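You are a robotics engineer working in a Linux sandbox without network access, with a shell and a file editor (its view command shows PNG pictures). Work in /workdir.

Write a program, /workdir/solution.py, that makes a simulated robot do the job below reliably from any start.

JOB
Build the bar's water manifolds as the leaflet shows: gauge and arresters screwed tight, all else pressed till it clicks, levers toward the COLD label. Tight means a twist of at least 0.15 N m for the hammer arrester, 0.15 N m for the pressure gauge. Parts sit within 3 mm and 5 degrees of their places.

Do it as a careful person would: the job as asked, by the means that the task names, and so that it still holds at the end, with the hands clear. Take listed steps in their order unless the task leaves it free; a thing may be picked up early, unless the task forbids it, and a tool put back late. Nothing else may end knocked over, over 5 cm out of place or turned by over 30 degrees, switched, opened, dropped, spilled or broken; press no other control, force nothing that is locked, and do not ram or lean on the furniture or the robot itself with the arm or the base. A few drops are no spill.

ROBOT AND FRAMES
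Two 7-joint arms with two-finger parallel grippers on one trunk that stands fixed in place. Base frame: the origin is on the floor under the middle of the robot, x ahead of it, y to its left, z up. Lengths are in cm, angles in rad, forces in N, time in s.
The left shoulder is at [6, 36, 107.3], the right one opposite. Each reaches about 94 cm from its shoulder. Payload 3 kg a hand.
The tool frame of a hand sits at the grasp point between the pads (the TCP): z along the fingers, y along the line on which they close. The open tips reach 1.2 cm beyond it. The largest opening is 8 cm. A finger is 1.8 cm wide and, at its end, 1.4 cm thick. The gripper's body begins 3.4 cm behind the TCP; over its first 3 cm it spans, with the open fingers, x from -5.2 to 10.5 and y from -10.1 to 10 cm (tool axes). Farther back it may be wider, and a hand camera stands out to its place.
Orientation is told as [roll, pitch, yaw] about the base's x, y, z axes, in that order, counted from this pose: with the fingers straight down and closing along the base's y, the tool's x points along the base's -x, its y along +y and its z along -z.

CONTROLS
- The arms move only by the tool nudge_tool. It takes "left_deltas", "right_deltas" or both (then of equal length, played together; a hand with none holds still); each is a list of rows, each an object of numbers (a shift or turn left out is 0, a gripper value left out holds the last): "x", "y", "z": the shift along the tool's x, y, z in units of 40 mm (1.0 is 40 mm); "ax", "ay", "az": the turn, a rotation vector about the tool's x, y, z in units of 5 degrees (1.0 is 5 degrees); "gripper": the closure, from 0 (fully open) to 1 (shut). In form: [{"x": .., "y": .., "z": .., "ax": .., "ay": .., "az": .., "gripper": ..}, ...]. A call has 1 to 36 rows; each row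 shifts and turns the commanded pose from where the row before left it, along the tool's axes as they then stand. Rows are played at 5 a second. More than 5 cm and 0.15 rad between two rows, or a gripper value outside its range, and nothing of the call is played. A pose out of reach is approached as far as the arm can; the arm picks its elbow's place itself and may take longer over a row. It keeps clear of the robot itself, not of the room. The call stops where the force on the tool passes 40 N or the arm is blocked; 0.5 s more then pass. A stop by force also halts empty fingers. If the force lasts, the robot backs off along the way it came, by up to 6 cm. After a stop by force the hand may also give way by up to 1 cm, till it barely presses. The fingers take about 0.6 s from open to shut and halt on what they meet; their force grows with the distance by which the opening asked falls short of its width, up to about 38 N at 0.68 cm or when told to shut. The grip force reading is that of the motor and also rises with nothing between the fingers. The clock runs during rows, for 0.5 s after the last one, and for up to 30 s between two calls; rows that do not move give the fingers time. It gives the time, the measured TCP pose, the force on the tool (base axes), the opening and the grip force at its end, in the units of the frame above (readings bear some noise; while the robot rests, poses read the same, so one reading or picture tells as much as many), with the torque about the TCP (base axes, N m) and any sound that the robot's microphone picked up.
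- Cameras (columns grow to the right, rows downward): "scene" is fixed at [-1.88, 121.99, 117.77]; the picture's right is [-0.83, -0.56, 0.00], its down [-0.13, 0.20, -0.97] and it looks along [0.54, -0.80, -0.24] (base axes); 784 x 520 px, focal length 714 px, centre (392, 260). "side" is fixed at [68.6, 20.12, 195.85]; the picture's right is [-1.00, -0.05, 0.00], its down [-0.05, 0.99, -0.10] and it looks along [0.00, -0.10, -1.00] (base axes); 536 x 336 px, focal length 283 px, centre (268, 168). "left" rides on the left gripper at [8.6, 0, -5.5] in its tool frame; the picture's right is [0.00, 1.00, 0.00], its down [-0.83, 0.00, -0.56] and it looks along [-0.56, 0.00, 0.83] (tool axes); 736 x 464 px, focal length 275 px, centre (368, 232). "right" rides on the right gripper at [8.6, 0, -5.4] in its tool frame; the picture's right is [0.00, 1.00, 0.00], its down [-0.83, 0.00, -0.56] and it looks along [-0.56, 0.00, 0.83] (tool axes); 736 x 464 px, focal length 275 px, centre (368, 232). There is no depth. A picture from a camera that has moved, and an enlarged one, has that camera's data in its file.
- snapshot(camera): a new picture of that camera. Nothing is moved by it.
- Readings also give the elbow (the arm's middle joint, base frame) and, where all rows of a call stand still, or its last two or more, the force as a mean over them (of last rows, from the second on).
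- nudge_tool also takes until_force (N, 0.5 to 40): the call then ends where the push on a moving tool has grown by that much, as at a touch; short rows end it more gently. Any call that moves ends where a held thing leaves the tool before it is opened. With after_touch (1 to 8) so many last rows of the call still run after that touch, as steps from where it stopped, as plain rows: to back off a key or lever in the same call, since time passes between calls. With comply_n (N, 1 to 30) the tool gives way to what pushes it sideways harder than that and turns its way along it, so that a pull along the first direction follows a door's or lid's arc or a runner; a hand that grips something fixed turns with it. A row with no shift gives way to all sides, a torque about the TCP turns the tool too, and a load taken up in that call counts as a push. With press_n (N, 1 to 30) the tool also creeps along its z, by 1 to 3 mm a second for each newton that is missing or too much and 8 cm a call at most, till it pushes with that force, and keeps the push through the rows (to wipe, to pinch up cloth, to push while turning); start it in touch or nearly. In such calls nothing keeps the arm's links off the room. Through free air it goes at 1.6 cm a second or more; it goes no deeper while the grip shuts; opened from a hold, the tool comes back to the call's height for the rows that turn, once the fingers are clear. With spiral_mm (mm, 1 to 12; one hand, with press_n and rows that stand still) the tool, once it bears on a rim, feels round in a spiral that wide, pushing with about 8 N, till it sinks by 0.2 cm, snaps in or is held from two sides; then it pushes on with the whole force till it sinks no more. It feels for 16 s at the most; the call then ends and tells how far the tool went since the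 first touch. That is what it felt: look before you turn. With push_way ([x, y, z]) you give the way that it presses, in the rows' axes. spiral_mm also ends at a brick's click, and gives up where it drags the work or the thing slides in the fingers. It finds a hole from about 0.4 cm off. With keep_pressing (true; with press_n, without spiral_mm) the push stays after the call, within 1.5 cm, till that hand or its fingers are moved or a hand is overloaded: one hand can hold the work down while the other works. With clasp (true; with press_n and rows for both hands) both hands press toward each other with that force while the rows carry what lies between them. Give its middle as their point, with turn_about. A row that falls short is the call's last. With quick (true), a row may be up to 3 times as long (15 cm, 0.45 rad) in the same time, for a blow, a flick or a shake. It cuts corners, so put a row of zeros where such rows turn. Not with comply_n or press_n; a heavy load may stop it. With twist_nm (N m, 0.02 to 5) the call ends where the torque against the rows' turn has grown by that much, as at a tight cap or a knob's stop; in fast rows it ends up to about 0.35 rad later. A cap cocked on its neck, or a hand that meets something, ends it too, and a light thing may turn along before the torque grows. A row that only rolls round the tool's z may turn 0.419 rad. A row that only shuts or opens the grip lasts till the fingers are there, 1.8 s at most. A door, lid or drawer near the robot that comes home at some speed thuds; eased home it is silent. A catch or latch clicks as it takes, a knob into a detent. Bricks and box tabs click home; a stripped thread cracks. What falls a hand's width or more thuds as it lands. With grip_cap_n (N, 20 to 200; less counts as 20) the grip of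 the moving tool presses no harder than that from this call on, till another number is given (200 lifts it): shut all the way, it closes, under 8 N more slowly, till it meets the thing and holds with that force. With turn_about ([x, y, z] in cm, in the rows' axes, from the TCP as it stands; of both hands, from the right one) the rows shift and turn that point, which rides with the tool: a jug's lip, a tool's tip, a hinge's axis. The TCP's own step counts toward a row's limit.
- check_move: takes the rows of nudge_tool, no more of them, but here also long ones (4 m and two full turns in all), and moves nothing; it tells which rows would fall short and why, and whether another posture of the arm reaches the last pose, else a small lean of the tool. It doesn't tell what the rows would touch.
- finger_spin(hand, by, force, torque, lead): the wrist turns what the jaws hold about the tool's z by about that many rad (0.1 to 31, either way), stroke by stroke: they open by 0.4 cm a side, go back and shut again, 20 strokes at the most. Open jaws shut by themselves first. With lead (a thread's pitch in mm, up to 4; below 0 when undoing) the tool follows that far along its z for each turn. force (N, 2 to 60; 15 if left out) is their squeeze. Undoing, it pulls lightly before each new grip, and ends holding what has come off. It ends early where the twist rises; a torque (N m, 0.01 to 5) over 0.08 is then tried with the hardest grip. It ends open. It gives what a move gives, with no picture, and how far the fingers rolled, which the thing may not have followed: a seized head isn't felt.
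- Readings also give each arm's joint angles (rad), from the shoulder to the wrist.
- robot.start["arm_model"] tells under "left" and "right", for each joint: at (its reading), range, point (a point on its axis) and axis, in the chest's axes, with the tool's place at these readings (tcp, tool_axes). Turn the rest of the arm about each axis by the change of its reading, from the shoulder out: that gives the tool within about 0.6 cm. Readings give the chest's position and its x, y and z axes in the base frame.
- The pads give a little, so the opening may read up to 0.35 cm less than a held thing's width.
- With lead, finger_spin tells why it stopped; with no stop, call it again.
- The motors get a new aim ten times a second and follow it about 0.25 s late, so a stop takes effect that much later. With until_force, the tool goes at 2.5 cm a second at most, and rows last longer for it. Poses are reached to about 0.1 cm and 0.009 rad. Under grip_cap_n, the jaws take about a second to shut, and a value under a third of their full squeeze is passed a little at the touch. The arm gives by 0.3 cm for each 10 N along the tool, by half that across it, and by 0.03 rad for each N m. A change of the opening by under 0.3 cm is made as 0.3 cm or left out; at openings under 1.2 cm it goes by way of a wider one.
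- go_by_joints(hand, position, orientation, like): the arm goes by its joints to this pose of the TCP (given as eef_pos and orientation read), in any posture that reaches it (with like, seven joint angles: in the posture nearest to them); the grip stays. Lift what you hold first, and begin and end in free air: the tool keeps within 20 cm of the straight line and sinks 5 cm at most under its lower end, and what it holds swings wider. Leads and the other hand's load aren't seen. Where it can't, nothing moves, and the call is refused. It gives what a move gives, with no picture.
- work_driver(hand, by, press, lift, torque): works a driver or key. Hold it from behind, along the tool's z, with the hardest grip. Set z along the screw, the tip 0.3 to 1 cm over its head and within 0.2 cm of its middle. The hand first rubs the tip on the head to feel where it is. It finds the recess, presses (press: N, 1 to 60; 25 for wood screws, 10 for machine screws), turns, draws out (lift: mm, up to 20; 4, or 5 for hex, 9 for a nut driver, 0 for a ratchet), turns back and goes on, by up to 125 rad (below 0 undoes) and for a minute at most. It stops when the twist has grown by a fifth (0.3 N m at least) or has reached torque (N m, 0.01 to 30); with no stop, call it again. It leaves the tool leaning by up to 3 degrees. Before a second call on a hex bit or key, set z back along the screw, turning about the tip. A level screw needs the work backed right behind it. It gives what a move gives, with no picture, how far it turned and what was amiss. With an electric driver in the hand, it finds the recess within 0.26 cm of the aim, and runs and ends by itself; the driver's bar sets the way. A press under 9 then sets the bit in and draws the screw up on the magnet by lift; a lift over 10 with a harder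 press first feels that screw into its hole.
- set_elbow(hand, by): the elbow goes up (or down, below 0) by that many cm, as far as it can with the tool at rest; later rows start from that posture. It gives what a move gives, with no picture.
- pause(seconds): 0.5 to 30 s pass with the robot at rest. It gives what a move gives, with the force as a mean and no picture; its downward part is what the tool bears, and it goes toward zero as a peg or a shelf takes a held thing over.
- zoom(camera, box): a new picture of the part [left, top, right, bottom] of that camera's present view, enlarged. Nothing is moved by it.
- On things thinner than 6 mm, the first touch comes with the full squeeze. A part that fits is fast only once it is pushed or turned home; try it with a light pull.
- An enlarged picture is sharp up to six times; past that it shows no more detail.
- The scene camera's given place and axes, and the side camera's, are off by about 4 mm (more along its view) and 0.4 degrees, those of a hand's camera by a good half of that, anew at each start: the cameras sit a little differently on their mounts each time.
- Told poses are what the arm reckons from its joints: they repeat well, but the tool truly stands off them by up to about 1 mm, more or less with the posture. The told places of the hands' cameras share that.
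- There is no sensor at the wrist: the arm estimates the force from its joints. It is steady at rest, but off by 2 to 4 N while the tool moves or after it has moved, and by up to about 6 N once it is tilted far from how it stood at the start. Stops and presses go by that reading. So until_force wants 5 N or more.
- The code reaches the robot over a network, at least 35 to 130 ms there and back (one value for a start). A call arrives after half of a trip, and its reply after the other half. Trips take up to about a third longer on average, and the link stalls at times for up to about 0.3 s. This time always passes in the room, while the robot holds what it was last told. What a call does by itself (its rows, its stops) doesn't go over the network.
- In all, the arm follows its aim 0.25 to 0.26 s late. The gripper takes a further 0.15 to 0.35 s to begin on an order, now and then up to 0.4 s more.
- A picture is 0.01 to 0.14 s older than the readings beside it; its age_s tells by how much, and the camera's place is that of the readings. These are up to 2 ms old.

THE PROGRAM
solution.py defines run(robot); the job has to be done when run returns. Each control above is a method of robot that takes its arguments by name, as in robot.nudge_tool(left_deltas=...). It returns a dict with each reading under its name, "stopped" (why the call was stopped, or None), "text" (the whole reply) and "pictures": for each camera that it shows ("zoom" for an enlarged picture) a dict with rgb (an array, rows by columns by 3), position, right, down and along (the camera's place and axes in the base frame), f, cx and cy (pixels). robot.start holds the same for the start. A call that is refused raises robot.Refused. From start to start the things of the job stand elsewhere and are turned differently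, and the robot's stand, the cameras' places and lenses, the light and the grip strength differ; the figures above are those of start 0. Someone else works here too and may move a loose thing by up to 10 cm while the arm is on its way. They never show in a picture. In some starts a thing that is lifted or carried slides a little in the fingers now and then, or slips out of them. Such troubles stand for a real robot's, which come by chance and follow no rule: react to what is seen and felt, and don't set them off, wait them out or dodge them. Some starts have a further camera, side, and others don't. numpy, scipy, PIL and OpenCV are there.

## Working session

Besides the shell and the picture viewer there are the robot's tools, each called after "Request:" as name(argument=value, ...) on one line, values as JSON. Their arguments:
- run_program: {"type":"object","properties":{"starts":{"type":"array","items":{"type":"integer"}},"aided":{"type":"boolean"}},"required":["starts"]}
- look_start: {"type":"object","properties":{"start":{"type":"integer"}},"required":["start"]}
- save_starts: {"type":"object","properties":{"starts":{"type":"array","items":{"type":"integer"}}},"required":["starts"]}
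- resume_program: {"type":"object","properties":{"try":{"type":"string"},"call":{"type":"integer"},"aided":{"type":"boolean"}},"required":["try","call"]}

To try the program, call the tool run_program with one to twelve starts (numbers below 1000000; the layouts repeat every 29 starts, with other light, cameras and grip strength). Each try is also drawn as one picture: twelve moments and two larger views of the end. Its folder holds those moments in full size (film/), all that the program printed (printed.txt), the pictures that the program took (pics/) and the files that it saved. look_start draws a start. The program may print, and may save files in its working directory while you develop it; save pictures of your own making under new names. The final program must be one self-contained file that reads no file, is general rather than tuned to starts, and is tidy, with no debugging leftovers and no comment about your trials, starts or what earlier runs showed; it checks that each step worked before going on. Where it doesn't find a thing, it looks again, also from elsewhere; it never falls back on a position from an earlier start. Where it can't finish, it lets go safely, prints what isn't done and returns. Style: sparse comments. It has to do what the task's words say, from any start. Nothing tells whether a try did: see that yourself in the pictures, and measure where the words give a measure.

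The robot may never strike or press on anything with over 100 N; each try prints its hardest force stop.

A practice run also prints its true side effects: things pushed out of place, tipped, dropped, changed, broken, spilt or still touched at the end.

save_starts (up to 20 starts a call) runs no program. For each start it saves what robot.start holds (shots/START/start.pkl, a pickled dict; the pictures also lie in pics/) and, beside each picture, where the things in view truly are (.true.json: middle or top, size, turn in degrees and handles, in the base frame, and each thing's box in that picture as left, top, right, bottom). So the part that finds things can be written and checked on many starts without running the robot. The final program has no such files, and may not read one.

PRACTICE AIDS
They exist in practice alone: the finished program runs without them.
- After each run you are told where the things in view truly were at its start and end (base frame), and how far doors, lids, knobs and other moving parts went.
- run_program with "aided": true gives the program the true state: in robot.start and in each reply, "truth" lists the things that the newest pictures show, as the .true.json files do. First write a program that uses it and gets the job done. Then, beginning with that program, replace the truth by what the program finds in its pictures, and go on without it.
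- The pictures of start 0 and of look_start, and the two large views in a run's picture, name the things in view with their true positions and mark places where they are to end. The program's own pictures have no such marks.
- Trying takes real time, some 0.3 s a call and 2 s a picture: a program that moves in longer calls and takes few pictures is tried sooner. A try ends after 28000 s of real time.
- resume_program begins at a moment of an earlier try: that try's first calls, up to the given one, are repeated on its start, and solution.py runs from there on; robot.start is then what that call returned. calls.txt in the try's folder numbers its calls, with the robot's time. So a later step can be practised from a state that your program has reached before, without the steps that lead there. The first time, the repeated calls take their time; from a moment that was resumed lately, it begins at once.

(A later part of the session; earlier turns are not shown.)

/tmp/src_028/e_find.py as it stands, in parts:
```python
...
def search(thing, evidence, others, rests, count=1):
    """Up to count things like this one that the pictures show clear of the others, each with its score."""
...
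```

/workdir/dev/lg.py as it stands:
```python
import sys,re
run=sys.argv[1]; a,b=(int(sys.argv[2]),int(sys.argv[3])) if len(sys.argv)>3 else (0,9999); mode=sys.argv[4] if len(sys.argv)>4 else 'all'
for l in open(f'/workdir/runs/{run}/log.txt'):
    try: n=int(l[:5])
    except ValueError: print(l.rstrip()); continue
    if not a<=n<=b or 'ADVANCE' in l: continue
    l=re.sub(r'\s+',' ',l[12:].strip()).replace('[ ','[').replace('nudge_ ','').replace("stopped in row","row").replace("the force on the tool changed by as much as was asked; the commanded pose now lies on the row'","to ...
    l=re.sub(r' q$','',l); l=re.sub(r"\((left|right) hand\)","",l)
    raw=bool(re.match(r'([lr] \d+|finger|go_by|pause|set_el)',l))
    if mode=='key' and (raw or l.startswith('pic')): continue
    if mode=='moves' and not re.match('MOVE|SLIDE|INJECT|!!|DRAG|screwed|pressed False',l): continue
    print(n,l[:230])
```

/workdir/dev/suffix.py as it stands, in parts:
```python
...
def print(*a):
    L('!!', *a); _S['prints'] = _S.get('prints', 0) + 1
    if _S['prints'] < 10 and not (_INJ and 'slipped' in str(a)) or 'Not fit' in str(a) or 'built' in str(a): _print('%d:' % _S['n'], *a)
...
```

Request:
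run_program(starts=[30,31,33,34,35,36,39,40], aided=true)

```text
start 30: the program ran to its end; ended at 1190 s after 426 calls; force stops 0; side effects: none; picture: runs/029_start30/film.png
truly, at the start (base frame, cm): manifold board middle [68.2, 12.7, 75.3], turned -92.0 degrees; hot manifold middle [82.4, 44.5, 75.8], turned -3.0 degrees; hot valve middle [66.0, 46.0, 75.1], turned -22.0 degrees; pipe stub middle [84.6, -13.7, 79.0], turned -98.0 degrees; hot valve middle [47.2, 12.9, 75.1], turned 110.0 degrees; pipe stub middle [77.9, -18.9, 79.0], turned -98.0 degrees; hot valve middle [74.3, 58.0, 75.1], turned -9.0 degrees; pipe stub middle [83.0, -25.6, 79.0], turned -98.0 degrees; hammer arrester middle [68.8, -12.8, 75.3], turned 135.0 degrees; cold manifold middle [54.7, 13.7, 77.3], turned -91.0 degrees; cold valve middle [54.8, 35.7, 75.1], turned -19.0 degrees; pipe stub middle [78.7, -13.0, 79.0], turned -98.0 degrees; cold valve middle [83.0, 30.3, 75.1], turned -50.0 degrees; pipe stub middle [83.8, -19.7, 79.0], turned -98.0 degrees; cold valve middle [61.7, 56.6, 75.1], turned 0.0 degrees; pipe stub middle [77.1, -24.8, 79.0], turned -98.0 degrees
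truly, at the end (base frame, cm): manifold board middle [54.6, 12.6, 75.3], turned -94.0 degrees; hot manifold middle [58.4, 9.1, 79.1], turned -94.0 degrees; hot valve middle [58.0, 12.4, 83.4], turned -94.0 degrees; pipe stub middle [58.7, 12.3, 88.6], turned -94.0 degrees; hot valve middle [58.4, 17.9, 83.4], turned -94.0 degrees; pipe stub middle [58.2, 6.9, 88.6], turned -95.0 degrees; hot valve middle [57.6, 6.9, 83.4], turned -93.0 degrees; pipe stub middle [59.1, 17.8, 88.6], turned -95.0 degrees; hammer arrester middle [49.7, 0.8, 84.5], turned -61.0 degrees; cold manifold middle [50.7, 12.9, 79.1], turned -94.0 degrees; cold valve middle [49.6, 7.5, 83.4], turned -96.0 degrees; pipe stub middle [50.7, 13.0, 88.6], turned -95.0 degrees; cold valve middle [50.5, 18.5, 83.4], turned -96.0 degrees; pipe stub middle [51.1, 18.5, 88.6], turned -94.0 degrees; cold valve middle [50.0, 13.0, 83.4], turned -94.0 degrees; pipe stub middle [50.2, 7.5, 88.6], turned -94.0 degrees
424: Both manifolds are built.
calls 424 clock 1190 real 1112 cpu 54

start 31: the program ran to its end; ended at 1407 s after 513 calls; force stops 0; side effects: none; picture: runs/029_start31/film.png
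truly, at the start (base frame, cm): manifold board middle [67.7, -6.0, 75.3], turned -85.0 degrees; hot manifold middle [78.3, 35.0, 75.8], turned -129.0 degrees; hot valve middle [62.0, 19.1, 75.1], turned 62.0 degrees; pipe stub middle [72.1, -34.1, 79.0], turned -85.0 degrees; hot valve middle [84.3, 1.3, 75.1], turned -130.0 degrees; pipe stub middle [66.7, -40.7, 79.0], turned -85.0 degrees; hot valve middle [48.0, 19.7, 75.1], turned -168.0 degrees; pipe stub middle [73.2, -46.1, 79.0], turned -85.0 degrees; hammer arrester middle [50.1, -25.7, 75.3], turned -29.0 degrees; cold manifold middle [49.4, -5.4, 77.3], turned -92.0 degrees; cold valve middle [72.7, 19.8, 75.1], turned -90.0 degrees; pipe stub middle [66.1, -34.7, 79.0], turned -85.0 degrees; cold valve middle [52.9, 29.5, 75.1], turned -32.0 degrees; pipe stub middle [72.7, -40.1, 79.0], turned -85.0 degrees; cold valve middle [56.7, 37.6, 75.1], turned -76.0 degrees; pipe stub middle [67.2, -46.6, 79.0], turned -85.0 degrees
truly, at the end (base frame, cm): manifold board middle [67.8, -6.0, 75.3], turned -86.0 degrees; hot manifold middle [72.0, -8.9, 79.1], turned -86.0 degrees; hot valve middle [71.6, -11.2, 83.4], turned -83.0 degrees; pipe stub middle [71.4, 0.0, 88.6], turned -86.0 degrees; hot valve middle [70.7, -0.2, 83.4], turned -88.0 degrees; pipe stub middle [72.2, -11.1, 88.6], turned -86.0 degrees; hot valve middle [71.1, -5.7, 83.4], turned -86.0 degrees; pipe stub middle [71.8, -5.6, 88.6], turned -86.0 degrees; hammer arrester middle [72.7, -17.8, 84.5], turned -58.0 degrees; cold manifold middle [63.8, -6.3, 79.1], turned -86.0 degrees; cold valve middle [63.2, -6.3, 83.4], turned -85.0 degrees; pipe stub middle [63.4, -0.8, 88.6], turned -86.0 degrees; cold valve middle [62.7, -0.8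, 83.4], turned -88.0 degrees; pipe stub middle [63.8, -6.3, 88.6], turned -85.0 degrees; cold valve middle [63.6, -11.8, 83.4], turned -85.0 degrees; pipe stub middle [64.3, -11.7, 88.6], turned -86.0 degrees
257: the cold valve slipped out of the left hand
274: the cold valve slipped out of the left hand
366: the hot valve slipped out of the left hand
511: Both manifolds are built.
calls 511 clock 1407 real 1299 cpu 82

start 33: the program ran to its end; ended at 1151 s after 368 calls; force stops 20, the hardest at 62 N; side effects: none; picture: runs/029_start33/film.png
truly, at the start (base frame, cm): manifold board middle [69.8, 4.3, 75.3], turned -90.0 degrees; hot manifold middle [82.0, 44.4, 75.8], turned 92.0 degrees; hot valve middle [57.8, 28.0, 75.1], turned 50.0 degrees; pipe stub middle [81.7, -25.3, 79.0], turned -116.0 degrees; hot valve middle [66.4, 48.0, 75.1], turned 67.0 degrees; pipe stub middle [73.7, -28.1, 79.0], turned -116.0 degrees; hot valve middle [72.7, 37.0, 75.1], turned -97.0 degrees; pipe stub middle [76.5, -36.1, 79.0], turned -116.0 degrees; hammer arrester middle [50.0, -14.5, 75.3], turned -115.0 degrees; cold manifold middle [51.7, 7.5, 77.3], turned -100.0 degrees; cold valve middle [76.9, 28.2, 75.1], turned 83.0 degrees; pipe stub middle [76.3, -22.7, 79.0], turned -116.0 degrees; cold valve middle [52.0, 44.1, 75.1], turned 26.0 degrees; pipe stub middle [79.1, -30.7, 79.0], turned -116.0 degrees; cold valve middle [52.5, 35.8, 75.1], turned 75.0 degrees; pipe stub middle [71.1, -33.5, 79.0], turned -116.0 degrees
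truly, at the end (base frame, cm): manifold board middle [68.3, 57.4, 75.3], turned -43.0 degrees; hot manifold middle [73.4, 58.1, 79.1], turned -43.0 degrees; hot valve middle [63.7, 30.7, 75.1], turned 60.0 degrees; pipe stub middle [81.7, -25.3, 79.0], turned -116.0 degrees; hot valve middle [70.6, 59.9, 83.5], turned -48.0 degrees; pipe stub middle [73.7, -28.1, 79.0], turned -116.0 degrees; hot valve middle [66.6, 63.6, 83.4], turned -43.0 degrees; pipe stub middle [76.5, -36.1, 79.0], turned -116.0 degrees; hammer arrester middle [79.9, 51.9, 84.5], turned -25.0 degrees; cold manifold middle [65.6, 54.4, 79.1], turned -43.0 degrees; cold valve middle [89.7, 54.4, 75.1], turned 41.0 degrees; pipe stub middle [76.3, -22.7, 79.0], turned -116.0 degrees; cold valve middle [65.0, 54.4, 83.4], turned -80.0 degrees; pipe stub middle [79.1, -30.7, 79.0], turned -116.0 degrees; cold valve middle [61.1, 57.7, 83.4], turned -42.0 degrees; pipe stub middle [71.1, -33.5, 79.0], turned -116.0 degrees
263: the hot valve slipped out of the left hand
278: the hot valve slipped out of the left hand
313: the hot valve has to go the other way round
314: the left hand met something on its way
315: the left hand met something on its way
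316: the left hand met something on its way
334: the hot valve has been moved
341: the hot valve slipped out of the left hand
349: the left hand met something on its way
366: Not fitted: 1 x cold valve, 3 x cold stub, 2 x hot valve, 3 x hot stub
calls 366 clock 1151 real 1088 cpu 92

start 34: the program ran to its end; ended at 1202 s after 417 calls; force stops 0; side effects: none; picture: runs/029_start34/film.png
truly, at the start (base frame, cm): manifold board middle [73.6, 9.8, 75.3], turned -85.0 degrees; hot manifold middle [89.5, 47.1, 75.8], turned -14.0 degrees; hot valve middle [61.9, 36.9, 75.1], turned 121.0 degrees; pipe stub middle [79.3, -15.8, 79.0], turned -77.0 degrees; hot valve middle [91.9, 30.2, 75.1], turned -137.0 degrees; pipe stub middle [74.8, -23.0, 79.0], turned -77.0 degrees; hot valve middle [70.4, 44.3, 75.1], turned 82.0 degrees; pipe stub middle [82.0, -27.5, 79.0], turned -77.0 degrees; hammer arrester middle [64.5, -33.8, 75.3], turned -136.0 degrees; cold manifold middle [58.3, 6.8, 77.3], turned -96.0 degrees; cold valve middle [50.6, 27.7, 75.1], turned 64.0 degrees; pipe stub middle [73.5, -17.2, 79.0], turned -77.0 degrees; cold valve middle [61.8, 44.7, 75.1], turned -53.0 degrees; pipe stub middle [80.7, -21.7, 79.0], turned -77.0 degrees; cold valve middle [56.3, 59.9, 75.1], turned -114.0 degrees; pipe stub middle [76.2, -28.9, 79.0], turned -77.0 degrees
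truly, at the end (base frame, cm): manifold board middle [55.9, 10.3, 75.3], turned -80.0 degrees; hot manifold middle [60.3, 7.7, 79.1], turned -80.0 degrees; hot valve middle [59.2, 10.8, 83.4], turned -79.0 degrees; pipe stub middle [59.8, 11.0, 88.6], turned -65.0 degrees; hot valve middle [60.2, 5.4, 83.4], turned -82.0 degrees; pipe stub middle [58.9, 16.3, 88.6], turned -81.0 degrees; hot valve middle [58.3, 16.2, 83.4], turned -80.0 degrees; pipe stub middle [60.9, 5.4, 88.6], turned -80.0 degrees; hammer arrester middle [54.0, -2.4, 84.5], turned -78.0 degrees; cold manifold middle [51.9, 9.6, 79.1], turned -80.0 degrees; cold valve middle [50.4, 14.9, 83.4], turned -80.0 degrees; pipe stub middle [52.9, 4.2, 88.6], turned -80.0 degrees; cold valve middle [51.3, 9.5, 83.4], turned -78.0 degrees; pipe stub middle [51.9, 9.6, 88.6], turned -80.0 degrees; cold valve middle [52.3, 4.0, 83.4], turned -79.0 degrees; pipe stub middle [51.0, 15.0, 88.6], turned -80.0 degrees
122: the arrester has been moved
415: Both manifolds are built.
calls 415 clock 1202 real 1156 cpu 54

start 35: the program ran to its end; ended at 1350 s after 482 calls; force stops 0; side effects: none; picture: runs/029_start35/film.png
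truly, at the start (base frame, cm): manifold board middle [73.4, -6.1, 75.3], turned -91.0 degrees; hot manifold middle [68.4, 32.0, 75.8], turned -88.0 degrees; hot valve middle [47.8, 1.5, 75.1], turned -68.0 degrees; pipe stub middle [72.1, -31.2, 79.0], turned -91.0 degrees; hot valve middle [52.9, 13.0, 75.1], turned -13.0 degrees; pipe stub middle [66.0, -37.1, 79.0], turned -91.0 degrees; hot valve middle [53.4, 34.5, 75.1], turned 7.0 degrees; pipe stub middle [71.9, -43.2, 79.0], turned -91.0 degrees; hammer arrester middle [89.2, -35.4, 75.3], turned 1.0 degrees; cold manifold middle [59.5, -6.7, 77.3], turned 89.0 degrees; cold valve middle [51.7, 45.2, 75.1], turned 59.0 degrees; pipe stub middle [66.1, -31.1, 79.0], turned -91.0 degrees; cold valve middle [84.4, 28.0, 75.1], turned -93.0 degrees; pipe stub middle [72.0, -37.2, 79.0], turned -91.0 degrees; cold valve middle [53.8, 25.0, 75.1], turned 129.0 degrees; pipe stub middle [65.9, -43.1, 79.0], turned -91.0 degrees
truly, at the end (base frame, cm): manifold board middle [67.4, -4.2, 75.3], turned -93.0 degrees; hot manifold middle [71.3, -7.6, 79.1], turned -93.0 degrees; hot valve middle [70.8, -4.3, 83.4], turned -93.0 degrees; pipe stub middle [71.2, -9.9, 88.6], turned -93.0 degrees; hot valve middle [70.5, -9.9, 83.4], turned -92.0 degrees; pipe stub middle [71.4, -4.3, 88.6], turned -93.0 degrees; hot valve middle [71.1, 1.2, 83.4], turned -93.0 degrees; pipe stub middle [71.7, 1.2, 88.6], turned -93.0 degrees; hammer arrester middle [62.8, -16.2, 84.5], turned -50.0 degrees; cold manifold middle [63.4, -4.0, 79.1], turned -93.0 degrees; cold valve middle [63.1, 1.6, 83.4], turned -95.0 degrees; pipe stub middle [63.2, -9.4, 88.6], turned -92.0 degrees; cold valve middle [62.5, -9.4, 83.4],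 turned -93.0 degrees; pipe stub middle [63.7, 1.6, 88.6], turned -76.0 degrees; cold valve middle [62.8, -3.9, 83.4], turned -93.0 degrees; pipe stub middle [63.4, -3.9, 88.6], turned -93.0 degrees
46: the cold manifold has to go the other way round
343: the hot valve slipped out of the left hand
441: the cold stub slipped out of the right hand
480: Both manifolds are built.
calls 480 clock 1350 real 1256 cpu 66

start 36: the program ran to its end; ended at 1298 s after 463 calls; force stops 0; side effects: none; picture: runs/029_start36/film.png
truly, at the start (base frame, cm): manifold board middle [72.2, -3.7, 75.3], turned -90.0 degrees; hot manifold middle [83.5, 24.5, 75.8], turned 175.0 degrees; hot valve middle [64.5, 24.1, 75.1], turned 138.0 degrees; pipe stub middle [75.9, -29.6, 79.0], turned -80.0 degrees; hot valve middle [49.8, 23.5, 75.1], turned -74.0 degrees; pipe stub middle [71.1, -36.6, 79.0], turned -80.0 degrees; hot valve middle [50.1, 30.2, 75.1], turned -102.0 degrees; pipe stub middle [78.1, -41.4, 79.0], turned -80.0 degrees; hammer arrester middle [86.5, -26.1, 75.3], turned 103.0 degrees; cold manifold middle [54.8, -9.3, 77.3], turned 86.0 degrees; cold valve middle [53.5, 10.1, 75.1], turned 85.0 degrees; pipe stub middle [70.0, -30.7, 79.0], turned -80.0 degrees; cold valve middle [50.1, 43.4, 75.1], turned -59.0 degrees; pipe stub middle [77.0, -35.5, 79.0], turned -80.0 degrees; cold valve middle [61.5, 36.6, 75.1], turned 143.0 degrees; pipe stub middle [72.2, -42.5, 79.0], turned -80.0 degrees
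truly, at the end (base frame, cm): manifold board middle [64.6, -1.8, 75.3], turned -92.0 degrees; hot manifold middle [68.5, -5.2, 79.1], turned -92.0 degrees; hot valve middle [67.9, -1.9, 83.4], turned -90.0 degrees; pipe stub middle [68.6, -1.9, 88.6], turned -77.0 degrees; hot valve middle [68.1, 3.6, 83.4], turned -92.0 degrees; pipe stub middle [68.7, 3.6, 88.6], turned -77.0 degrees; hot valve middle [67.8, -7.4, 83.4], turned -92.0 degrees; pipe stub middle [68.4, -7.4, 88.6], turned -77.0 degrees; hammer arrester middle [60.2, -13.9, 84.5], turned -65.0 degrees; cold manifold middle [60.6, -1.7, 79.1], turned -92.0 degrees; cold valve middle [59.8, -7.2, 83.4], turned -90.0 degrees; pipe stub middle [60.7, 3.8, 88.6], turned -77.0 degrees; cold valve middle [59.9, -1.7, 83.4], turned -91.0 degrees; pipe stub middle [60.6, -1.7, 88.6], turned -77.0 degrees; cold valve middle [60.1, 3.8, 83.4], turned -91.0 degrees; pipe stub middle [60.4, -7.2, 88.6], turned -77.0 degrees
74: the cold manifold has to go the other way round
163: the gauge has been moved
185: the arrester slipped out of the right hand
461: Both manifolds are built.
calls 461 clock 1298 real 1182 cpu 65

start 39: the program ran to its end; ended at 1277 s after 436 calls; force stops 0; side effects: none; picture: runs/029_start39/film.png
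truly, at the start (base frame, cm): manifold board middle [72.6, 5.1, 75.3], turned 85.0 degrees; hot manifold middle [79.9, 38.1, 75.8], turned 111.0 degrees; hot valve middle [48.4, 23.8, 75.1], turned 78.0 degrees; pipe stub middle [79.6, -24.8, 79.0], turned -87.0 degrees; hot valve middle [63.4, 35.3, 75.1], turned 51.0 degrees; pipe stub middle [73.9, -31.1, 79.0], turned -87.0 degrees; hot valve middle [47.2, 37.6, 75.1], turned 91.0 degrees; pipe stub middle [80.2, -36.8, 79.0], turned -87.0 degrees; hammer arrester middle [47.5, -22.3, 75.3], turned 19.0 degrees; cold manifold middle [55.7, 0.5, 77.3], turned -81.0 degrees; cold valve middle [56.1, 24.2, 75.1], turned -139.0 degrees; pipe stub middle [73.6, -25.1, 79.0], turned -87.0 degrees; cold valve middle [60.0, 52.0, 75.1], turned -115.0 degrees; pipe stub middle [79.9, -30.8, 79.0], turned -87.0 degrees; cold valve middle [50.9, 44.5, 75.1], turned 26.0 degrees; pipe stub middle [74.2, -37.1, 79.0], turned -87.0 degrees
truly, at the end (base frame, cm): manifold board middle [62.9, 3.2, 75.3], turned 83.0 degrees; hot manifold middle [59.3, 6.9, 79.1], turned 83.0 degrees; hot valve middle [60.2, 9.1, 83.4], turned 85.0 degrees; pipe stub middle [58.9, 3.7, 88.6], turned -82.0 degrees; hot valve middle [58.8, -1.9, 83.4], turned 83.0 degrees; pipe stub middle [59.6, 9.2, 88.6], turned -82.0 degrees; hot valve middle [59.5, 3.6, 83.4], turned 84.0 degrees; pipe stub middle [58.2, -1.8, 88.6], turned -82.0 degrees; hammer arrester middle [60.4, 15.8, 84.5], turned -81.0 degrees; cold manifold middle [66.8, 2.7, 79.1], turned 83.0 degrees; cold valve middle [66.8, -2.8, 83.4], turned 81.0 degrees; pipe stub middle [66.9, 2.7, 88.6], turned -82.0 degrees; cold valve middle [67.5, 2.6, 83.4], turned 82.0 degrees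; pipe stub middle [66.2, -2.7, 88.6], turned -82.0 degrees; cold valve middle [68.1, 8.1, 83.4], turned 81.0 degrees; pipe stub middle [67.5, 8.2, 88.6], turned -52.0 degrees
434: Both manifolds are built.
calls 434 clock 1277 real 1174 cpu 55

start 40: the program ran to its end; ended at 1560 s after 623 calls; force stops 4, the hardest at 61 N; side effects: none; picture: runs/029_start40/film.png
truly, at the start (base frame, cm): manifold board middle [71.9, 4.7, 75.3], turned 90.0 degrees; hot manifold middle [78.0, 38.0, 77.3], turned -90.0 degrees; hot valve middle [60.5, 29.1, 75.1], turned -169.0 degrees; pipe stub middle [86.2, -23.9, 79.0], turned -96.0 degrees; hot valve middle [87.4, 20.1, 75.1], turned 43.0 degrees; pipe stub middle [79.7, -29.3, 79.0], turned -96.0 degrees; hot valve middle [50.7, 30.2, 75.1], turned 168.0 degrees; pipe stub middle [85.0, -35.8, 79.0], turned -96.0 degrees; hammer arrester middle [59.8, -19.7, 75.3], turned 96.0 degrees; cold manifold middle [57.0, 4.5, 77.3], turned -81.0 degrees; cold valve middle [65.1, 37.7, 75.1], turned 108.0 degrees; pipe stub middle [80.3, -23.3, 79.0], turned -96.0 degrees; cold valve middle [59.1, 45.5, 75.1], turned 19.0 degrees; pipe stub middle [85.6, -29.9, 79.0], turned -96.0 degrees; cold valve middle [87.3, 46.5, 75.1], turned 116.0 degrees; pipe stub middle [79.1, -35.2, 79.0], turned -96.0 degrees
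truly, at the end (base frame, cm): manifold board middle [59.3, 5.0, 75.3], turned 88.0 degrees; hot manifold middle [55.4, 8.4, 79.1], turned 87.0 degrees; hot valve middle [55.9, 5.1, 83.4], turned 88.0 degrees; pipe stub middle [55.5, 10.7, 88.6], turned -92.0 degrees; hot valve middle [56.1, 10.7, 83.4], turned 89.0 degrees; pipe stub middle [55.3, 5.2, 88.6], turned -92.0 degrees; hot valve middle [55.7, -0.3, 83.4], turned 88.0 degrees; pipe stub middle [55.1, -0.3, 88.6], turned -93.0 degrees; hammer arrester middle [63.8, 17.0, 84.5], turned -101.0 degrees; cold manifold middle [63.3, 4.8, 79.1], turned 88.0 degrees; cold valve middle [64.1, 10.3, 83.4], turned 86.0 degrees; pipe stub middle [63.5, 10.4, 88.6], turned -92.0 degrees; cold valve middle [63.7, -0.7, 83.4], turned 86.0 degrees; pipe stub middle [63.2, -0.6, 88.6], turned -92.0 degrees; cold valve middle [63.9, 4.8, 83.4], turned 90.0 degrees; pipe stub middle [63.3, 4.9, 88.6], turned -93.0 degrees
197: the gauge does not enter its seat
321: the cold valve slipped out of the left hand
405: the cold valve slipped out of the left hand
482: the cold valve did not click, but it holds fast
621: Both manifolds are built.
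calls 621 clock 1560 real 1443 cpu 67
```

```bash
cd /workdir; python dev/lg.py 029_start33 255 350 moves | cut -c1-150; python dev/lg.py 029_start33 298 318 all | cut -c1-220
```

```text
257 MOVE left hot valve [66.14 47.73 75.18] -> [65.86 36.24 77.05] lean 36>54 skew 0 cost 3.6
263 !! the hot valve slipped out of the left hand
270 MOVE left hot valve [65.28 48.1 75.18] -> [59.86 44.24 77.05] lean 30>60 skew 0 cost 4.8
278 !! the hot valve slipped out of the left hand
285 MOVE left hot valve [63.73 46.77 75.18] -> [63.86 42.24 77.05] lean 36>54 skew 0 cost 3.6
297 MOVE left hot valve [64.1 41.96 77.05] -> [65.9 2.98 83.46] lean 0>0 skew 0 cost 0.6
313 !! the hot valve has to go the other way round
314 !! the left hand met something on its way
315 !! the left hand met something on its way
316 !! the left hand met something on its way
332 MOVE left hot valve [63.34 56.74 83.41] -> [70.27 36. 75.25] lean 48>42 skew 0 cost 6.6
334 !! the hot valve has been moved
334 MOVE left hot valve [52.45 27.21 75.18] -> [63.87 29.77 75.25] lean 0>0 skew 0 cost 4.7
341 !! the hot valve slipped out of the left hand
348 MOVE left hot valve [68.35 53.42 76.55] -> [65.93 3.02 83.46] lean 62>0 skew 0 cost 3.3
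349 !! the left hand met something on its way
349 MOVE left hot valve [68.35 53.42 76.55] -> [67.74 41.93 77.05] lean 27>36 skew 0 cost 3.3
350 !! the left hand met something on its way
350 MOVE left hot valve [68.35 53.42 76.55] -> [67.76 41.86 77.05] lean 38>24 skew 0 cost 3.3
298 l 36 [64.04, 42.25, 86.29] F [1.4, 1.9, 0.0] w 7.98 q [0.35 0.46 -0.46 2.09 0.33 0.67 1.24]
299 l 2 [63.99, 42.25, 84.39] F [0.3, 1.9, -0.5] w 7.98
300 pic 60 left
300 locate hot valve [1.22] [64.08 42.04 77.05] moved [-0.01 0.08 0. ] 1.2 TRUE [0.05 -0.03 -0.05] tilt 0/0
301 l 4 [63.99, 42.25, 83.35] F [0.2, 0.8, -0.4] w 3.98
302 l 9 {uf: 9} [64.03, 42.2, 79.4] F [0.7, -0.4, 0.0] w 3.98 q [0.29 0.61 -0.38 2.06 0.41 0.55 1.16]
303 l 1 [64.01, 42.2, 79.4] F [0.4, -0.3, 0.0] w 2.49
304 l 2 [64.0, 42.19, 80.87] F [0.3, 0.8, -2.2] w 2.49
305 l 23 [65.83, 3.04, 89.31] F [0.2, 0.4, -0.5] w 2.49 q [0.47 0.6 0.04 1.67 -0.03 0.85 0.1 ]
306 pic 61 left
306 in hand 0.73x121 [0.07 0.01 0.02] [0.2 0.02 1.46] TRUE [0.17 0. 0.03] tilt 1/1
306 locate board [1.09] [61.63 2.04 77.59] moved [0.03 0.03 0. ] 0.1 TRUE [0.02 -0.01 0.05] tilt 0/0
307 l 5 {uf: 10} [65.98, 2.91, 88.29] F [-0.2, -0.2, -1.2] w 2.49
308 l 17 {uf: 6} [65.97, 2.92, 87.63] F [0.5, 0.7, -1.0] w 2.49 q [0.47 0.64 0.04 1.66 -0.04 0.84 0.13] STOP row 7 : touchs line, as far along as th
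308 lower: height 1.80
309 l 3 {'press_n': 9, 'spiral_mm': 4, 'push_way': [0.0, -0.01, 1.0]} [66.08, 3.03, 86.12] F [-3.4, 6.0, 6.8] w 2.49 q {'the left tool went since the first touch': [0.08, 0.09, -0.92]}
309 entered: height 0.29 off [0.09 0.06]
310 l 5 {'press_n': 16, 'push_way': [0.0, -0.01, 1.0]} [66.08, 3.0, 86.11] F [-5.7, 7.6, 14.0] w 2.49
311 l 5 {'press_n': 22, 'push_way': [-0.0, -0.01, 1.0]} [66.08, 2.99, 86.1] F [-8.6, 9.4, 21.1] w 2.49
312 l 5 {'press_n': 28, 'push_way': [0.0, -0.01, 1.0]} [66.1, 2.98, 86.09] F [-8.7, 8.7, 27.7] w 2.49
313 l 8 [65.96, 2.85, 89.48] F [1.2, 0.7, -21.2] w 2.49
313 !! the hot valve has to go the other way round
314 l 31 [66.67, 34.33, 86.53] F [2.2, 2.1, -4.3] w 2.41 q [-0.01 0.46 0.03 2.01 0.05 0.67 -0.49] STOP row 23 : the force on the tool passed its limit at 44 N (the readings are from after the stop); the commanded pose is
314 !! the left hand met something on its way
315 l 11 [68.91, 43.92, 86.26] F [-3.6, -2.0, -1.9] w 2.41 q [-0.14 0.54 0.01 1.88 0.06 0.75 -0.66] STOP row 7 : the force on the tool passed its limit at 46 N (the readings are from after the stop); the commanded pose i
315 !! the left hand met something on its way
316 l 7 [70.6, 49.79, 85.99] F [-1.8, 3.6, -4.9] w 2.41 q HEARD snap STOP row 5 : the force on the tool passed its limit at 62 N (the readings are from after the stop); the commanded pose is now the mea
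316 !! the left hand met something on its way
317 l 7 [65.77, 51.77, 86.02] F [1.2, 2.3, -6.5] w 2.41 q STOP row 5 : the force on the tool passed its limit at 56 N (the readings are from after the stop); the commanded pose is now the mea
318 l 31 {uf: 6} [65.8, 51.78, 86.02] F [0.2, 1.9, -9.0] w 2.41 q [-0.28 0.5 0.02 1.96 0.09 0.69 -0.84] STOP row 2 : touchs line, as far along as th
```

View /workdir/runs/029_start33/film.png

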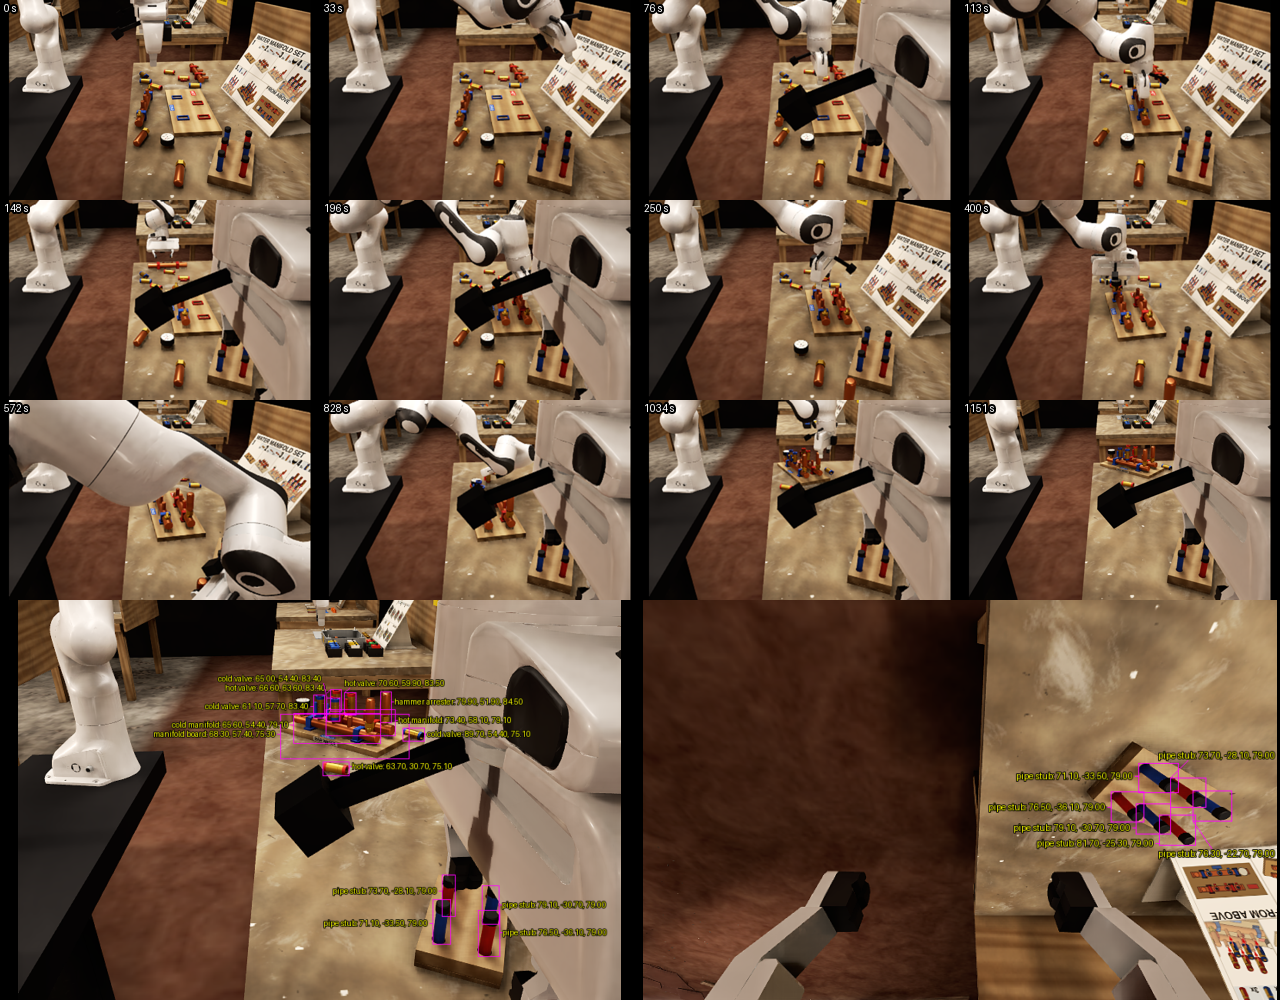

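```bash
cd /workdir && cat > dev/press.py <<'E'
import glob,re,numpy as np,sys
fam=sys.argv[2] if len(sys.argv)>2 else 'valve'
ok=[]
for f in sorted(glob.glob(sys.argv[1])):
    last=''; cur=None
    for l in open(f):
        x=re.search(r'MOVE \w+ (?:cold |hot )?(\w+)',l)
        if x: last=x[1]
        x=re.search(r'entered: height (\S+)',l)
        if x and last==fam: cur=dict(h=float(x[1]),n=l[:5],rows=[],sp='spiral' in prev,top=False)
        if cur is not None:
            x=re.search(r"nudge_ \w \d+ (\{.*?\})? ?\[(.*?)\] F \[(.*?)\]",l)
            if x: cur['rows'].append((eval(x[2])[2],eval(x[3]),'snap' in l))
            if 'ON TOP' in l: cur['top']=True
            if 'pressed' in l or '!!' in l:
                r=cur['rows']
                if 'pressed True' in l and not cur['top']: ok.append((cur['h'],len(r),cur['sp']))
                else: print(f.split('/')[1],cur['n'],'h',cur['h'],'spiral' if cur['sp'] else '','top' if cur['top'] else '',' '.join('%.2f(%.0f,%.0f)%s'%(z,np.hypot(*F[:2]),F[2],'S'*s) for z,F,s in r[:4]),l[12:].strip()[-26:])
                cur=None
        prev=l
a=np.array(ok); print(len(a),'plain ok; heights',np.percentile(a[:,0],[0,5,25,50,75,95,100]),'presses',np.bincount(a[:,1].astype(int)),'spiral',a[:,2].sum(), a[a[:,2]>0,0])
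E
python dev/press.py 'runs/02[2-9]*/log.txt' | cut -c1-170
```

```text
022_start10  395  h -0.01   85.69(9,27) 85.68(10,29) 85.67(10,30) 85.10(6,20) pressed False height -0.61
023_start5  199  h 1.1   86.39(6,14) 86.26(6,20) 86.23(9,27) 85.95(5,2) pressed False height 0.15
023_start5  248  h -0.05   85.73(6,14) 85.73(8,20) 85.73(10,27) pressed False height -0.06
023_start6  376  h -0.02   85.70(7,16) 85.70(9,21) 85.70(9,26) pressed False height -0.02
025_start7  374  h 0.65 spiral top 86.22(4,14) 86.13(6,21) 85.86(6,24) 85.85(2,2) pressed True height 3.85
026_start21  362  h 0.62 spiral top 86.32(6,16) 86.26(8,22) 86.22(9,26) 86.22(3,3) t click, but it holds fast
026_start21  405  h 1.27  top 86.45(6,10) 86.19(6,19) 86.06(10,26) 86.07(1,2) pressed True height 3.86
026_start8  214  h 0.77 spiral top 86.28(10,14) 86.23(13,22) 86.11(12,26) 86.12(5,0) pressed True height 3.87
026_start8  303  h 0.71 spiral top 86.30(8,15) 86.28(11,21) 86.25(11,26) 86.25(4,1) pressed True height 4.01
028_start14  404  h -0.09   85.62(5,14) 85.62(5,22) 85.62(7,26) 89.31(1,-2)  to go the other way round
028_start38  529  h 0.05   85.83(6,14) 85.83(8,20) 85.83(11,26) 89.34(1,-1)  to go the other way round
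029_start33  309  h 0.29 spiral  86.11(10,14) 86.10(13,21) 86.09(12,28) 89.48(1,-21)  to go the other way round
029_start40  466  h 0.83 spiral top 87.87(2,15) 87.81(2,22) 87.56(2,25) 87.56(1,1) t click, but it holds fast
134 plain ok; heights [0.46   0.5265 0.65   1.095  1.2175 1.35   1.46  ] presses [ 0 17 97 17  2  0  0  0  1] spiral 25.0 [0.58 0.58 0.65 0.64 0.7  0.82 0.59 0.61 0.73 0.
 0.65 0.61 0.67 0.6  0.59 0.53 0.56 0.5  0.85 0.86 0.9 ]
```

```bash
cd /workdir && python dev/lg.py 029_start40 462 492 all | cut -c1-200
```

```text
462 l 2 [63.18, 4.64, 90.21] F [0.1, -1.0, -1.6] w 2.4
463 pic 70 left
463 in hand 0.86x138 [0.01 -0. 0. ] [-0.15 -0.23 0.15] TRUE [0.1 0.06 0.02] tilt 1/0
463 locate board [0.94] [59.12 5.62 77.54] moved [-0.03 -0.02 0. ] 0.1 TRUE [0.15 0.06 0.28] tilt 0/0
464 l 4 {uf: 10} [63.2, 4.68, 89.65] F [1.6, -0.9, -1.3] w 2.4
465 l 17 {uf: 6} [63.25, 4.69, 88.66] F [0.9, -1.7, -0.1] w 2.4 q [-0.26 0.77 0.89 1.77 -0.73 0.95 -2.76] STOP row 8 : touchs line, as far along as th
465 lower: height 1.50
466 l 3 {'press_n': 9, 'spiral_mm': 4, 'push_way': [-0.01, 0.01, 1.0]} [63.31, 4.61, 87.99] F [0.9, -0.4, -0.1] w 2.4 q {'the left tool went since the first touch': [0.06, -0.06, -0.6]} STOP row 3 : i
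466 entered: height 0.83 off [0.21 -0.07]
467 l 5 {'press_n': 16, 'push_way': [-0.01, 0.01, 1.0]} [63.44, 4.54, 87.87] F [-1.6, 0.7, 14.6] w 2.4
468 l 5 {'press_n': 22, 'push_way': [-0.01, 0.01, 1.0]} [63.46, 4.52, 87.81] F [-1.1, 1.6, 21.6] w 2.4
469 l 5 {'press_n': 28, 'push_way': [-0.02, 0.01, 1.0]} [63.52, 4.5, 87.56] F [-1.4, 1.2, 24.9] w 2.4
469 ON TOP
470 l 1 [63.48, 4.53, 87.56] F [0.8, -0.6, 1.2] w 4.01
471 l 3 [63.37, 4.58, 88.29] F [-1.2, -1.0, 0.4] w 4.01
472 l 1 [63.37, 4.58, 88.29] F [-1.1, -1.1, 0.3] w 0.0
473 l 16 [63.54, 4.47, 88.1] F [-0.8, -1.0, 4.1] w 0.0 q [-0.24 0.78 0.86 1.76 -0.74 0.95 -2.76] STOP row 12 : the force on the tool passed its limit at 45 N (the readings are from after the stop); th
474 l 2 [63.47, 4.52, 89.48] F [0.5, -1.5, -0.7] w 0.0
475 l 13 [63.68, 4.4, 88.02] F [-0.2, -0.2, 4.0] w 0.0 q [-0.24 0.78 0.86 1.76 -0.73 0.94 -2.76] STOP row 12 : the force on the tool passed its limit at 46 N (the readings are from after the stop); th
476 l 2 [63.45, 4.49, 89.47] F [0.2, -0.3, -1.8] w 0.0
477 l 9 [63.56, 4.38, 87.96] F [-0.2, -0.6, 4.5] w 0.0 q [-0.23 0.77 0.85 1.77 -0.74 0.93 -2.75] STOP row 9 : the force on the tool passed its limit at 50 N (the readings are from after the stop); the
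478 l 2 [63.59, 4.56, 89.43] F [-0.1, -0.7, 0.3] w 0.0
479 l 1 [63.58, 4.55, 89.43] F [0.4, -0.3, -0.2] w 4.01
480 l 5 {uf: 9} [63.05, 4.66, 87.54] F [-0.1, -0.7, 1.3] w 4.01
481 l 1 [63.05, 4.67, 87.54] F [0.3, -0.5, 0.9] w 2.4
482 l 14 {uf: 14} [63.06, 4.71, 87.57] F [-1.9, 0.5, 0.3] w 2.4 q [-0.24 0.77 0.86 1.79 -0.73 0.92 -2.77] STOP row 4 : touchs line, as far along as th
482 !! the cold valve did not click, but it holds fast
482 ON TOP
483 l 1 [63.07, 4.7, 87.59] F [-0.8, -1.1, 0.1] w 4.01
484 l 3 [63.07, 4.69, 89.48] F [0.4, -0.9, -0.3] w 4.01
485 l 1 [63.07, 4.69, 89.5] F [0.6, -0.4, 0.1] w 0.0
486 l 22 [63.18, 4.66, 87.7] F [-2.1, -1.4, 3.2] w 0.98 q [-0.23 0.77 0.85 1.78 -0.72 0.93 -2.77] HEARD snap STOP row 18 : the force on the tool passed its limit at 61 N (the readings are from after t
487 l 2 [63.0, 4.74, 89.49] F [1.2, -1.3, -0.1] w 0.0
487 pressed True height 2.33
488 l 3 [63.09, 4.78, 93.95] F [0.3, -0.7, -1.1] w 0.0
488 MOVE left cold valve [65.6 25.74 75.18] -> [68.13 32.23 75.25] lean 10>10 skew 0 cost 6.9
489 l 18 [65.72, 26.01, 80.54] F [0.1, -0.8, -0.2] w 7.99 q [-0.43 0.71 0.58 1.93 -0.34 0.7 -1.77]
490 pic 71 left
490 locate cold valve [1.28] [65.62 25.71 75.18] moved [0.02 -0.03 0. ] 0.2 TRUE [0.06 0.08 0. ] tilt 90/90
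491 l 4 [65.91, 25.93, 79.5] F [0.0, -0.8, 0.7] w 7.61
492 l 9 {uf: 9} [65.83, 25.99, 75.46] F [-0.2, -0.9, 0.7] w 7.61 q [-0.39 0.82 0.53 1.89 -0.38 0.64 -1.77]
```

```bash
cd /workdir && grep -h -B1 -A9 "ON TOP" runs/02[5-9]*/log.txt | grep -v "ON TOP" | sed -E 's/ +/ /g; s/q \[.*\] / /; s/STOP stopped in row ([0-9]+).*limit at ([0-9]+) N.*/ROW \1 \2N/; s/nudge_//; s/.push_way.: \[[^]]*\]//' | cut -d' ' -f2,4- | cut -c1-120 | head -90
```

```text
377  l 5 {'press_n': 28, } [60.86, -7.36, 85.86] F [-5.4, 2.6, 24.5] w 2.5 q 
378  l 1 [60.85, -7.35, 85.85] F [0.4, -2.3, 1.6] w 4.0 q 
379  l 5 [60.81, -7.28, 88.24] F [0.6, -3.2, 1.2] w 4.0 q 
380  l 1 [60.81, -7.28, 88.25] F [0.5, -3.2, 1.2] w 0.0 q 
381  l 14 [60.98, -7.49, 87.8] F [-1.4, -0.6, 2.5] w 1.01  HEARD snap ROW 14 42N
382  l 2 [60.87, -7.22, 89.53] F [-0.4, -1.6, 1.1] w 0.0 q 
382 pressed True height 3.85
383  l 1 [60.87, -7.23, 89.56] F [-0.4, -1.3, 1.3] w 1.49 q 
384  l 3 [60.92, -7.27, 93.66] F [-0.6, -1.8, -1.1] w 1.49 q 
384 ADVANCE cold stub cpu 43
--
365  l 5 {'press_n': 28, } [54.11, 7.73, 86.22] F [-9.0, 2.0, 26.3] w 2.49 q 
366  l 1 [54.1, 7.74, 86.22] F [-2.4, -0.9, 3.3] w 3.99 q 
367  l 5 [53.99, 7.71, 88.57] F [-2.3, 1.0, 3.2] w 3.99 q 
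368  l 1 [54.0, 7.7, 88.57] F [-2.2, 1.1, 3.1] w 0.0 q 
369  l 15 [54.21, 7.67, 88.14] F [-1.1, -0.4, 3.9] w 0.0  ROW 13 43N
370  l 2 [54.17, 7.76, 89.68] F [-2.1, -0.8, 2.0] w 0.0 q 
371  l 1 [54.17, 7.76, 89.68] F [-2.0, -0.7, 1.7] w 3.99 q 
372  l 8 {'until_force': 9} [53.99, 7.76, 86.23] F [-0.8, -1.6, 3.5] w 3.99 q 
373  l 1 [53.99, 7.77, 86.25] F [-0.5, -1.7, 3.8] w 2.49 q 
374  l 14 {'until_force': 14} [53.86, 7.84, 86.22] F [-3.0, 1.7, 3.1] w 2.49  STOP stopped in row 4 (left hand): the for
374 !! the cold valve did not click, but it holds fast
375  l 1 [53.96, 7.71, 86.24] F [-1.0, 1.0, 2.1] w 3.99 q 
376  l 5 [53.9, 7.83, 89.76] F [-0.3, -0.7, 1.6] w 3.99 q 
377  l 1 [53.9, 7.83, 89.76] F [-0.3, -0.6, 1.5] w 0.0 q 
378  l 21 [53.98, 7.85, 87.72] F [-2.4, -1.8, 5.1] w 0.99  HEARD snap ROW 21 61N
379  l 2 [53.84, 7.8, 89.73] F [-2.6, -1.9, 0.5] w 0.0 q 
379 pressed True height 3.92
380  l 1 [53.84, 7.8, 89.71] F [-2.7, -1.7, 0.9] w 1.5 q 
381  l 3 [53.87, 7.91, 93.71] F [-0.8, -0.6, 1.6] w 1.5 q 
381 ADVANCE cold valve cpu 48
--
408  l 5 {'press_n': 28, } [62.71, 3.56, 86.06] F [-8.8, 3.7, 26.5] w 2.49 q 
409  l 1 [62.7, 3.57, 86.07] F [-0.1, -0.9, 2.3] w 3.99 q 
410  l 5 [62.6, 3.64, 88.25] F [-2.1, -0.1, 1.5] w 3.99 q 
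411  l 1 [62.6, 3.64, 88.27] F [-2.0, -0.2, 1.5] w 0.0 q 
412  l 13 [62.83, 3.48, 87.88] F [-0.4, -0.8, 2.2] w 0.0  HEARD snap ROW 13 45N
413  l 2 [62.66, 3.52, 89.68] F [-1.5, 0.4, 1.2] w 0.0 q 
413 pressed True height 3.86
414  l 1 [62.65, 3.53, 89.69] F [-1.7, 0.0, 1.2] w 1.5 q 
415  l 3 [62.64, 3.56, 93.61] F [-0.8, -1.7, 1.5] w 1.5 q 
415 ADVANCE cold valve cpu 49
--
217  l 5 {'press_n': 28, } [48.9, 18.22, 86.11] F [-10.9, 5.4, 25.9] w 2.49 q 
218  l 1 [48.9, 18.21, 86.12] F [-3.5, 2.9, 0.1] w 4.0 q 
219  l 5 [48.85, 18.26, 88.43] F [-3.9, 2.0, -0.4] w 4.0 q 
220  l 1 [48.86, 18.26, 88.43] F [-3.9, 1.9, -0.6] w 0.0 q 
221  l 15 [48.91, 18.14, 87.72] F [-4.0, 1.7, 1.5] w 0.99  HEARD snap ROW 14 49N
222  l 2 [48.96, 18.3, 89.58] F [-2.3, 2.5, 0.0] w 0.0 q 
222 pressed True height 3.87
223  l 1 [48.95, 18.3, 89.58] F [-2.3, 2.4, 0.0] w 1.51 q 
224  l 3 [48.93, 18.32, 93.58] F [-2.4, 1.7, 1.0] w 1.51 q 
224 ADVANCE cold valve cpu 34
--
306  l 5 {'press_n': 28, } [57.75, 14.15, 86.25] F [-9.1, 6.3, 26.5] w 2.49 q 
307  l 1 [57.74, 14.15, 86.25] F [-2.4, 3.6, 1.1] w 4.0 q 
308  l 5 [57.63, 14.16, 88.42] F [-1.3, 2.2, -0.3] w 4.0 q 
309  l 1 [57.64, 14.16, 88.42] F [-1.3, 2.2, -0.3] w 0.0 q 
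310  l 15 [57.93, 14.08, 88.0] F [-2.0, 1.2, 0.2] w 0.99  HEARD snap ROW 13 47N
311  l 2 [57.88, 14.13, 89.73] F [-2.9, 0.2, -0.8] w 0.0 q 
311 pressed True height 4.01
312  l 1 [57.87, 14.14, 89.71] F [-2.9, 0.4, -0.7] w 1.51 q 
313  l 3 [57.84, 14.16, 93.69] F [-2.2, 2.0, -2.4] w 1.51 q 
313 ADVANCE cold valve cpu 41
--
469  l 5 {'press_n': 28, } [63.52, 4.5, 87.56] F [-1.4, 1.2, 24.9] w 2.4 q 
470  l 1 [63.48, 4.53, 87.56] F [0.8, -0.6, 1.2] w 4.01 q 
471  l 3 [63.37, 4.58, 88.29] F [-1.2, -1.0, 0.4] w 4.01 q 
472  l 1 [63.37, 4.58, 88.29] F [-1.1, -1.1, 0.3] w 0.0 q 
473  l 16 [63.54, 4.47, 88.1] F [-0.8, -1.0, 4.1] w 0.0  ROW 12 45N
474  l 2 [63.47, 4.52, 89.48] F [0.5, -1.5, -0.7] w 0.0 q 
475  l 13 [63.68, 4.4, 88.02] F [-0.2, -0.2, 4.0] w 0.0  ROW 12 46N
476  l 2 [63.45, 4.49, 89.47] F [0.2, -0.3, -1.8] w 0.0 q 
477  l 9 [63.56, 4.38, 87.96] F [-0.2, -0.6, 4.5] w 0.0  ROW 9 50N
478  l 2 [63.59, 4.56, 89.43] F [-0.1, -0.7, 0.3] w 0.0 q 
--
482 !! the cold valve did not click, but it holds fast
483  l 1 [63.07, 4.7, 87.59] F [-0.8, -1.1, 0.1] w 4.01 q 
484  l 3 [63.07, 4.69, 89.48] F [0.4, -0.9, -0.3] w 4.01 q 
485  l 1 [63.07, 4.69, 89.5] F [0.6, -0.4, 0.1] w 0.0 q 
486  l 22 [63.18, 4.66, 87.7] F [-2.1, -1.4, 3.2] w 0.98  HEARD snap ROW 18 61N
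487  l 2 [63.0, 4.74, 89.49] F [1.2, -1.3, -0.1] w 0.0 q 
487 pressed True height 2.33
488  l 3 [63.09, 4.78, 93.95] F [0.3, -0.7, -1.1] w 0.0 q 
488 ADVANCE cold valve cpu 56
488 MOVE left cold valve [65.6 25.74 75.18] -> [68.13 32.23 75.25] lean 10>10 skew 0 cost 6.9
```

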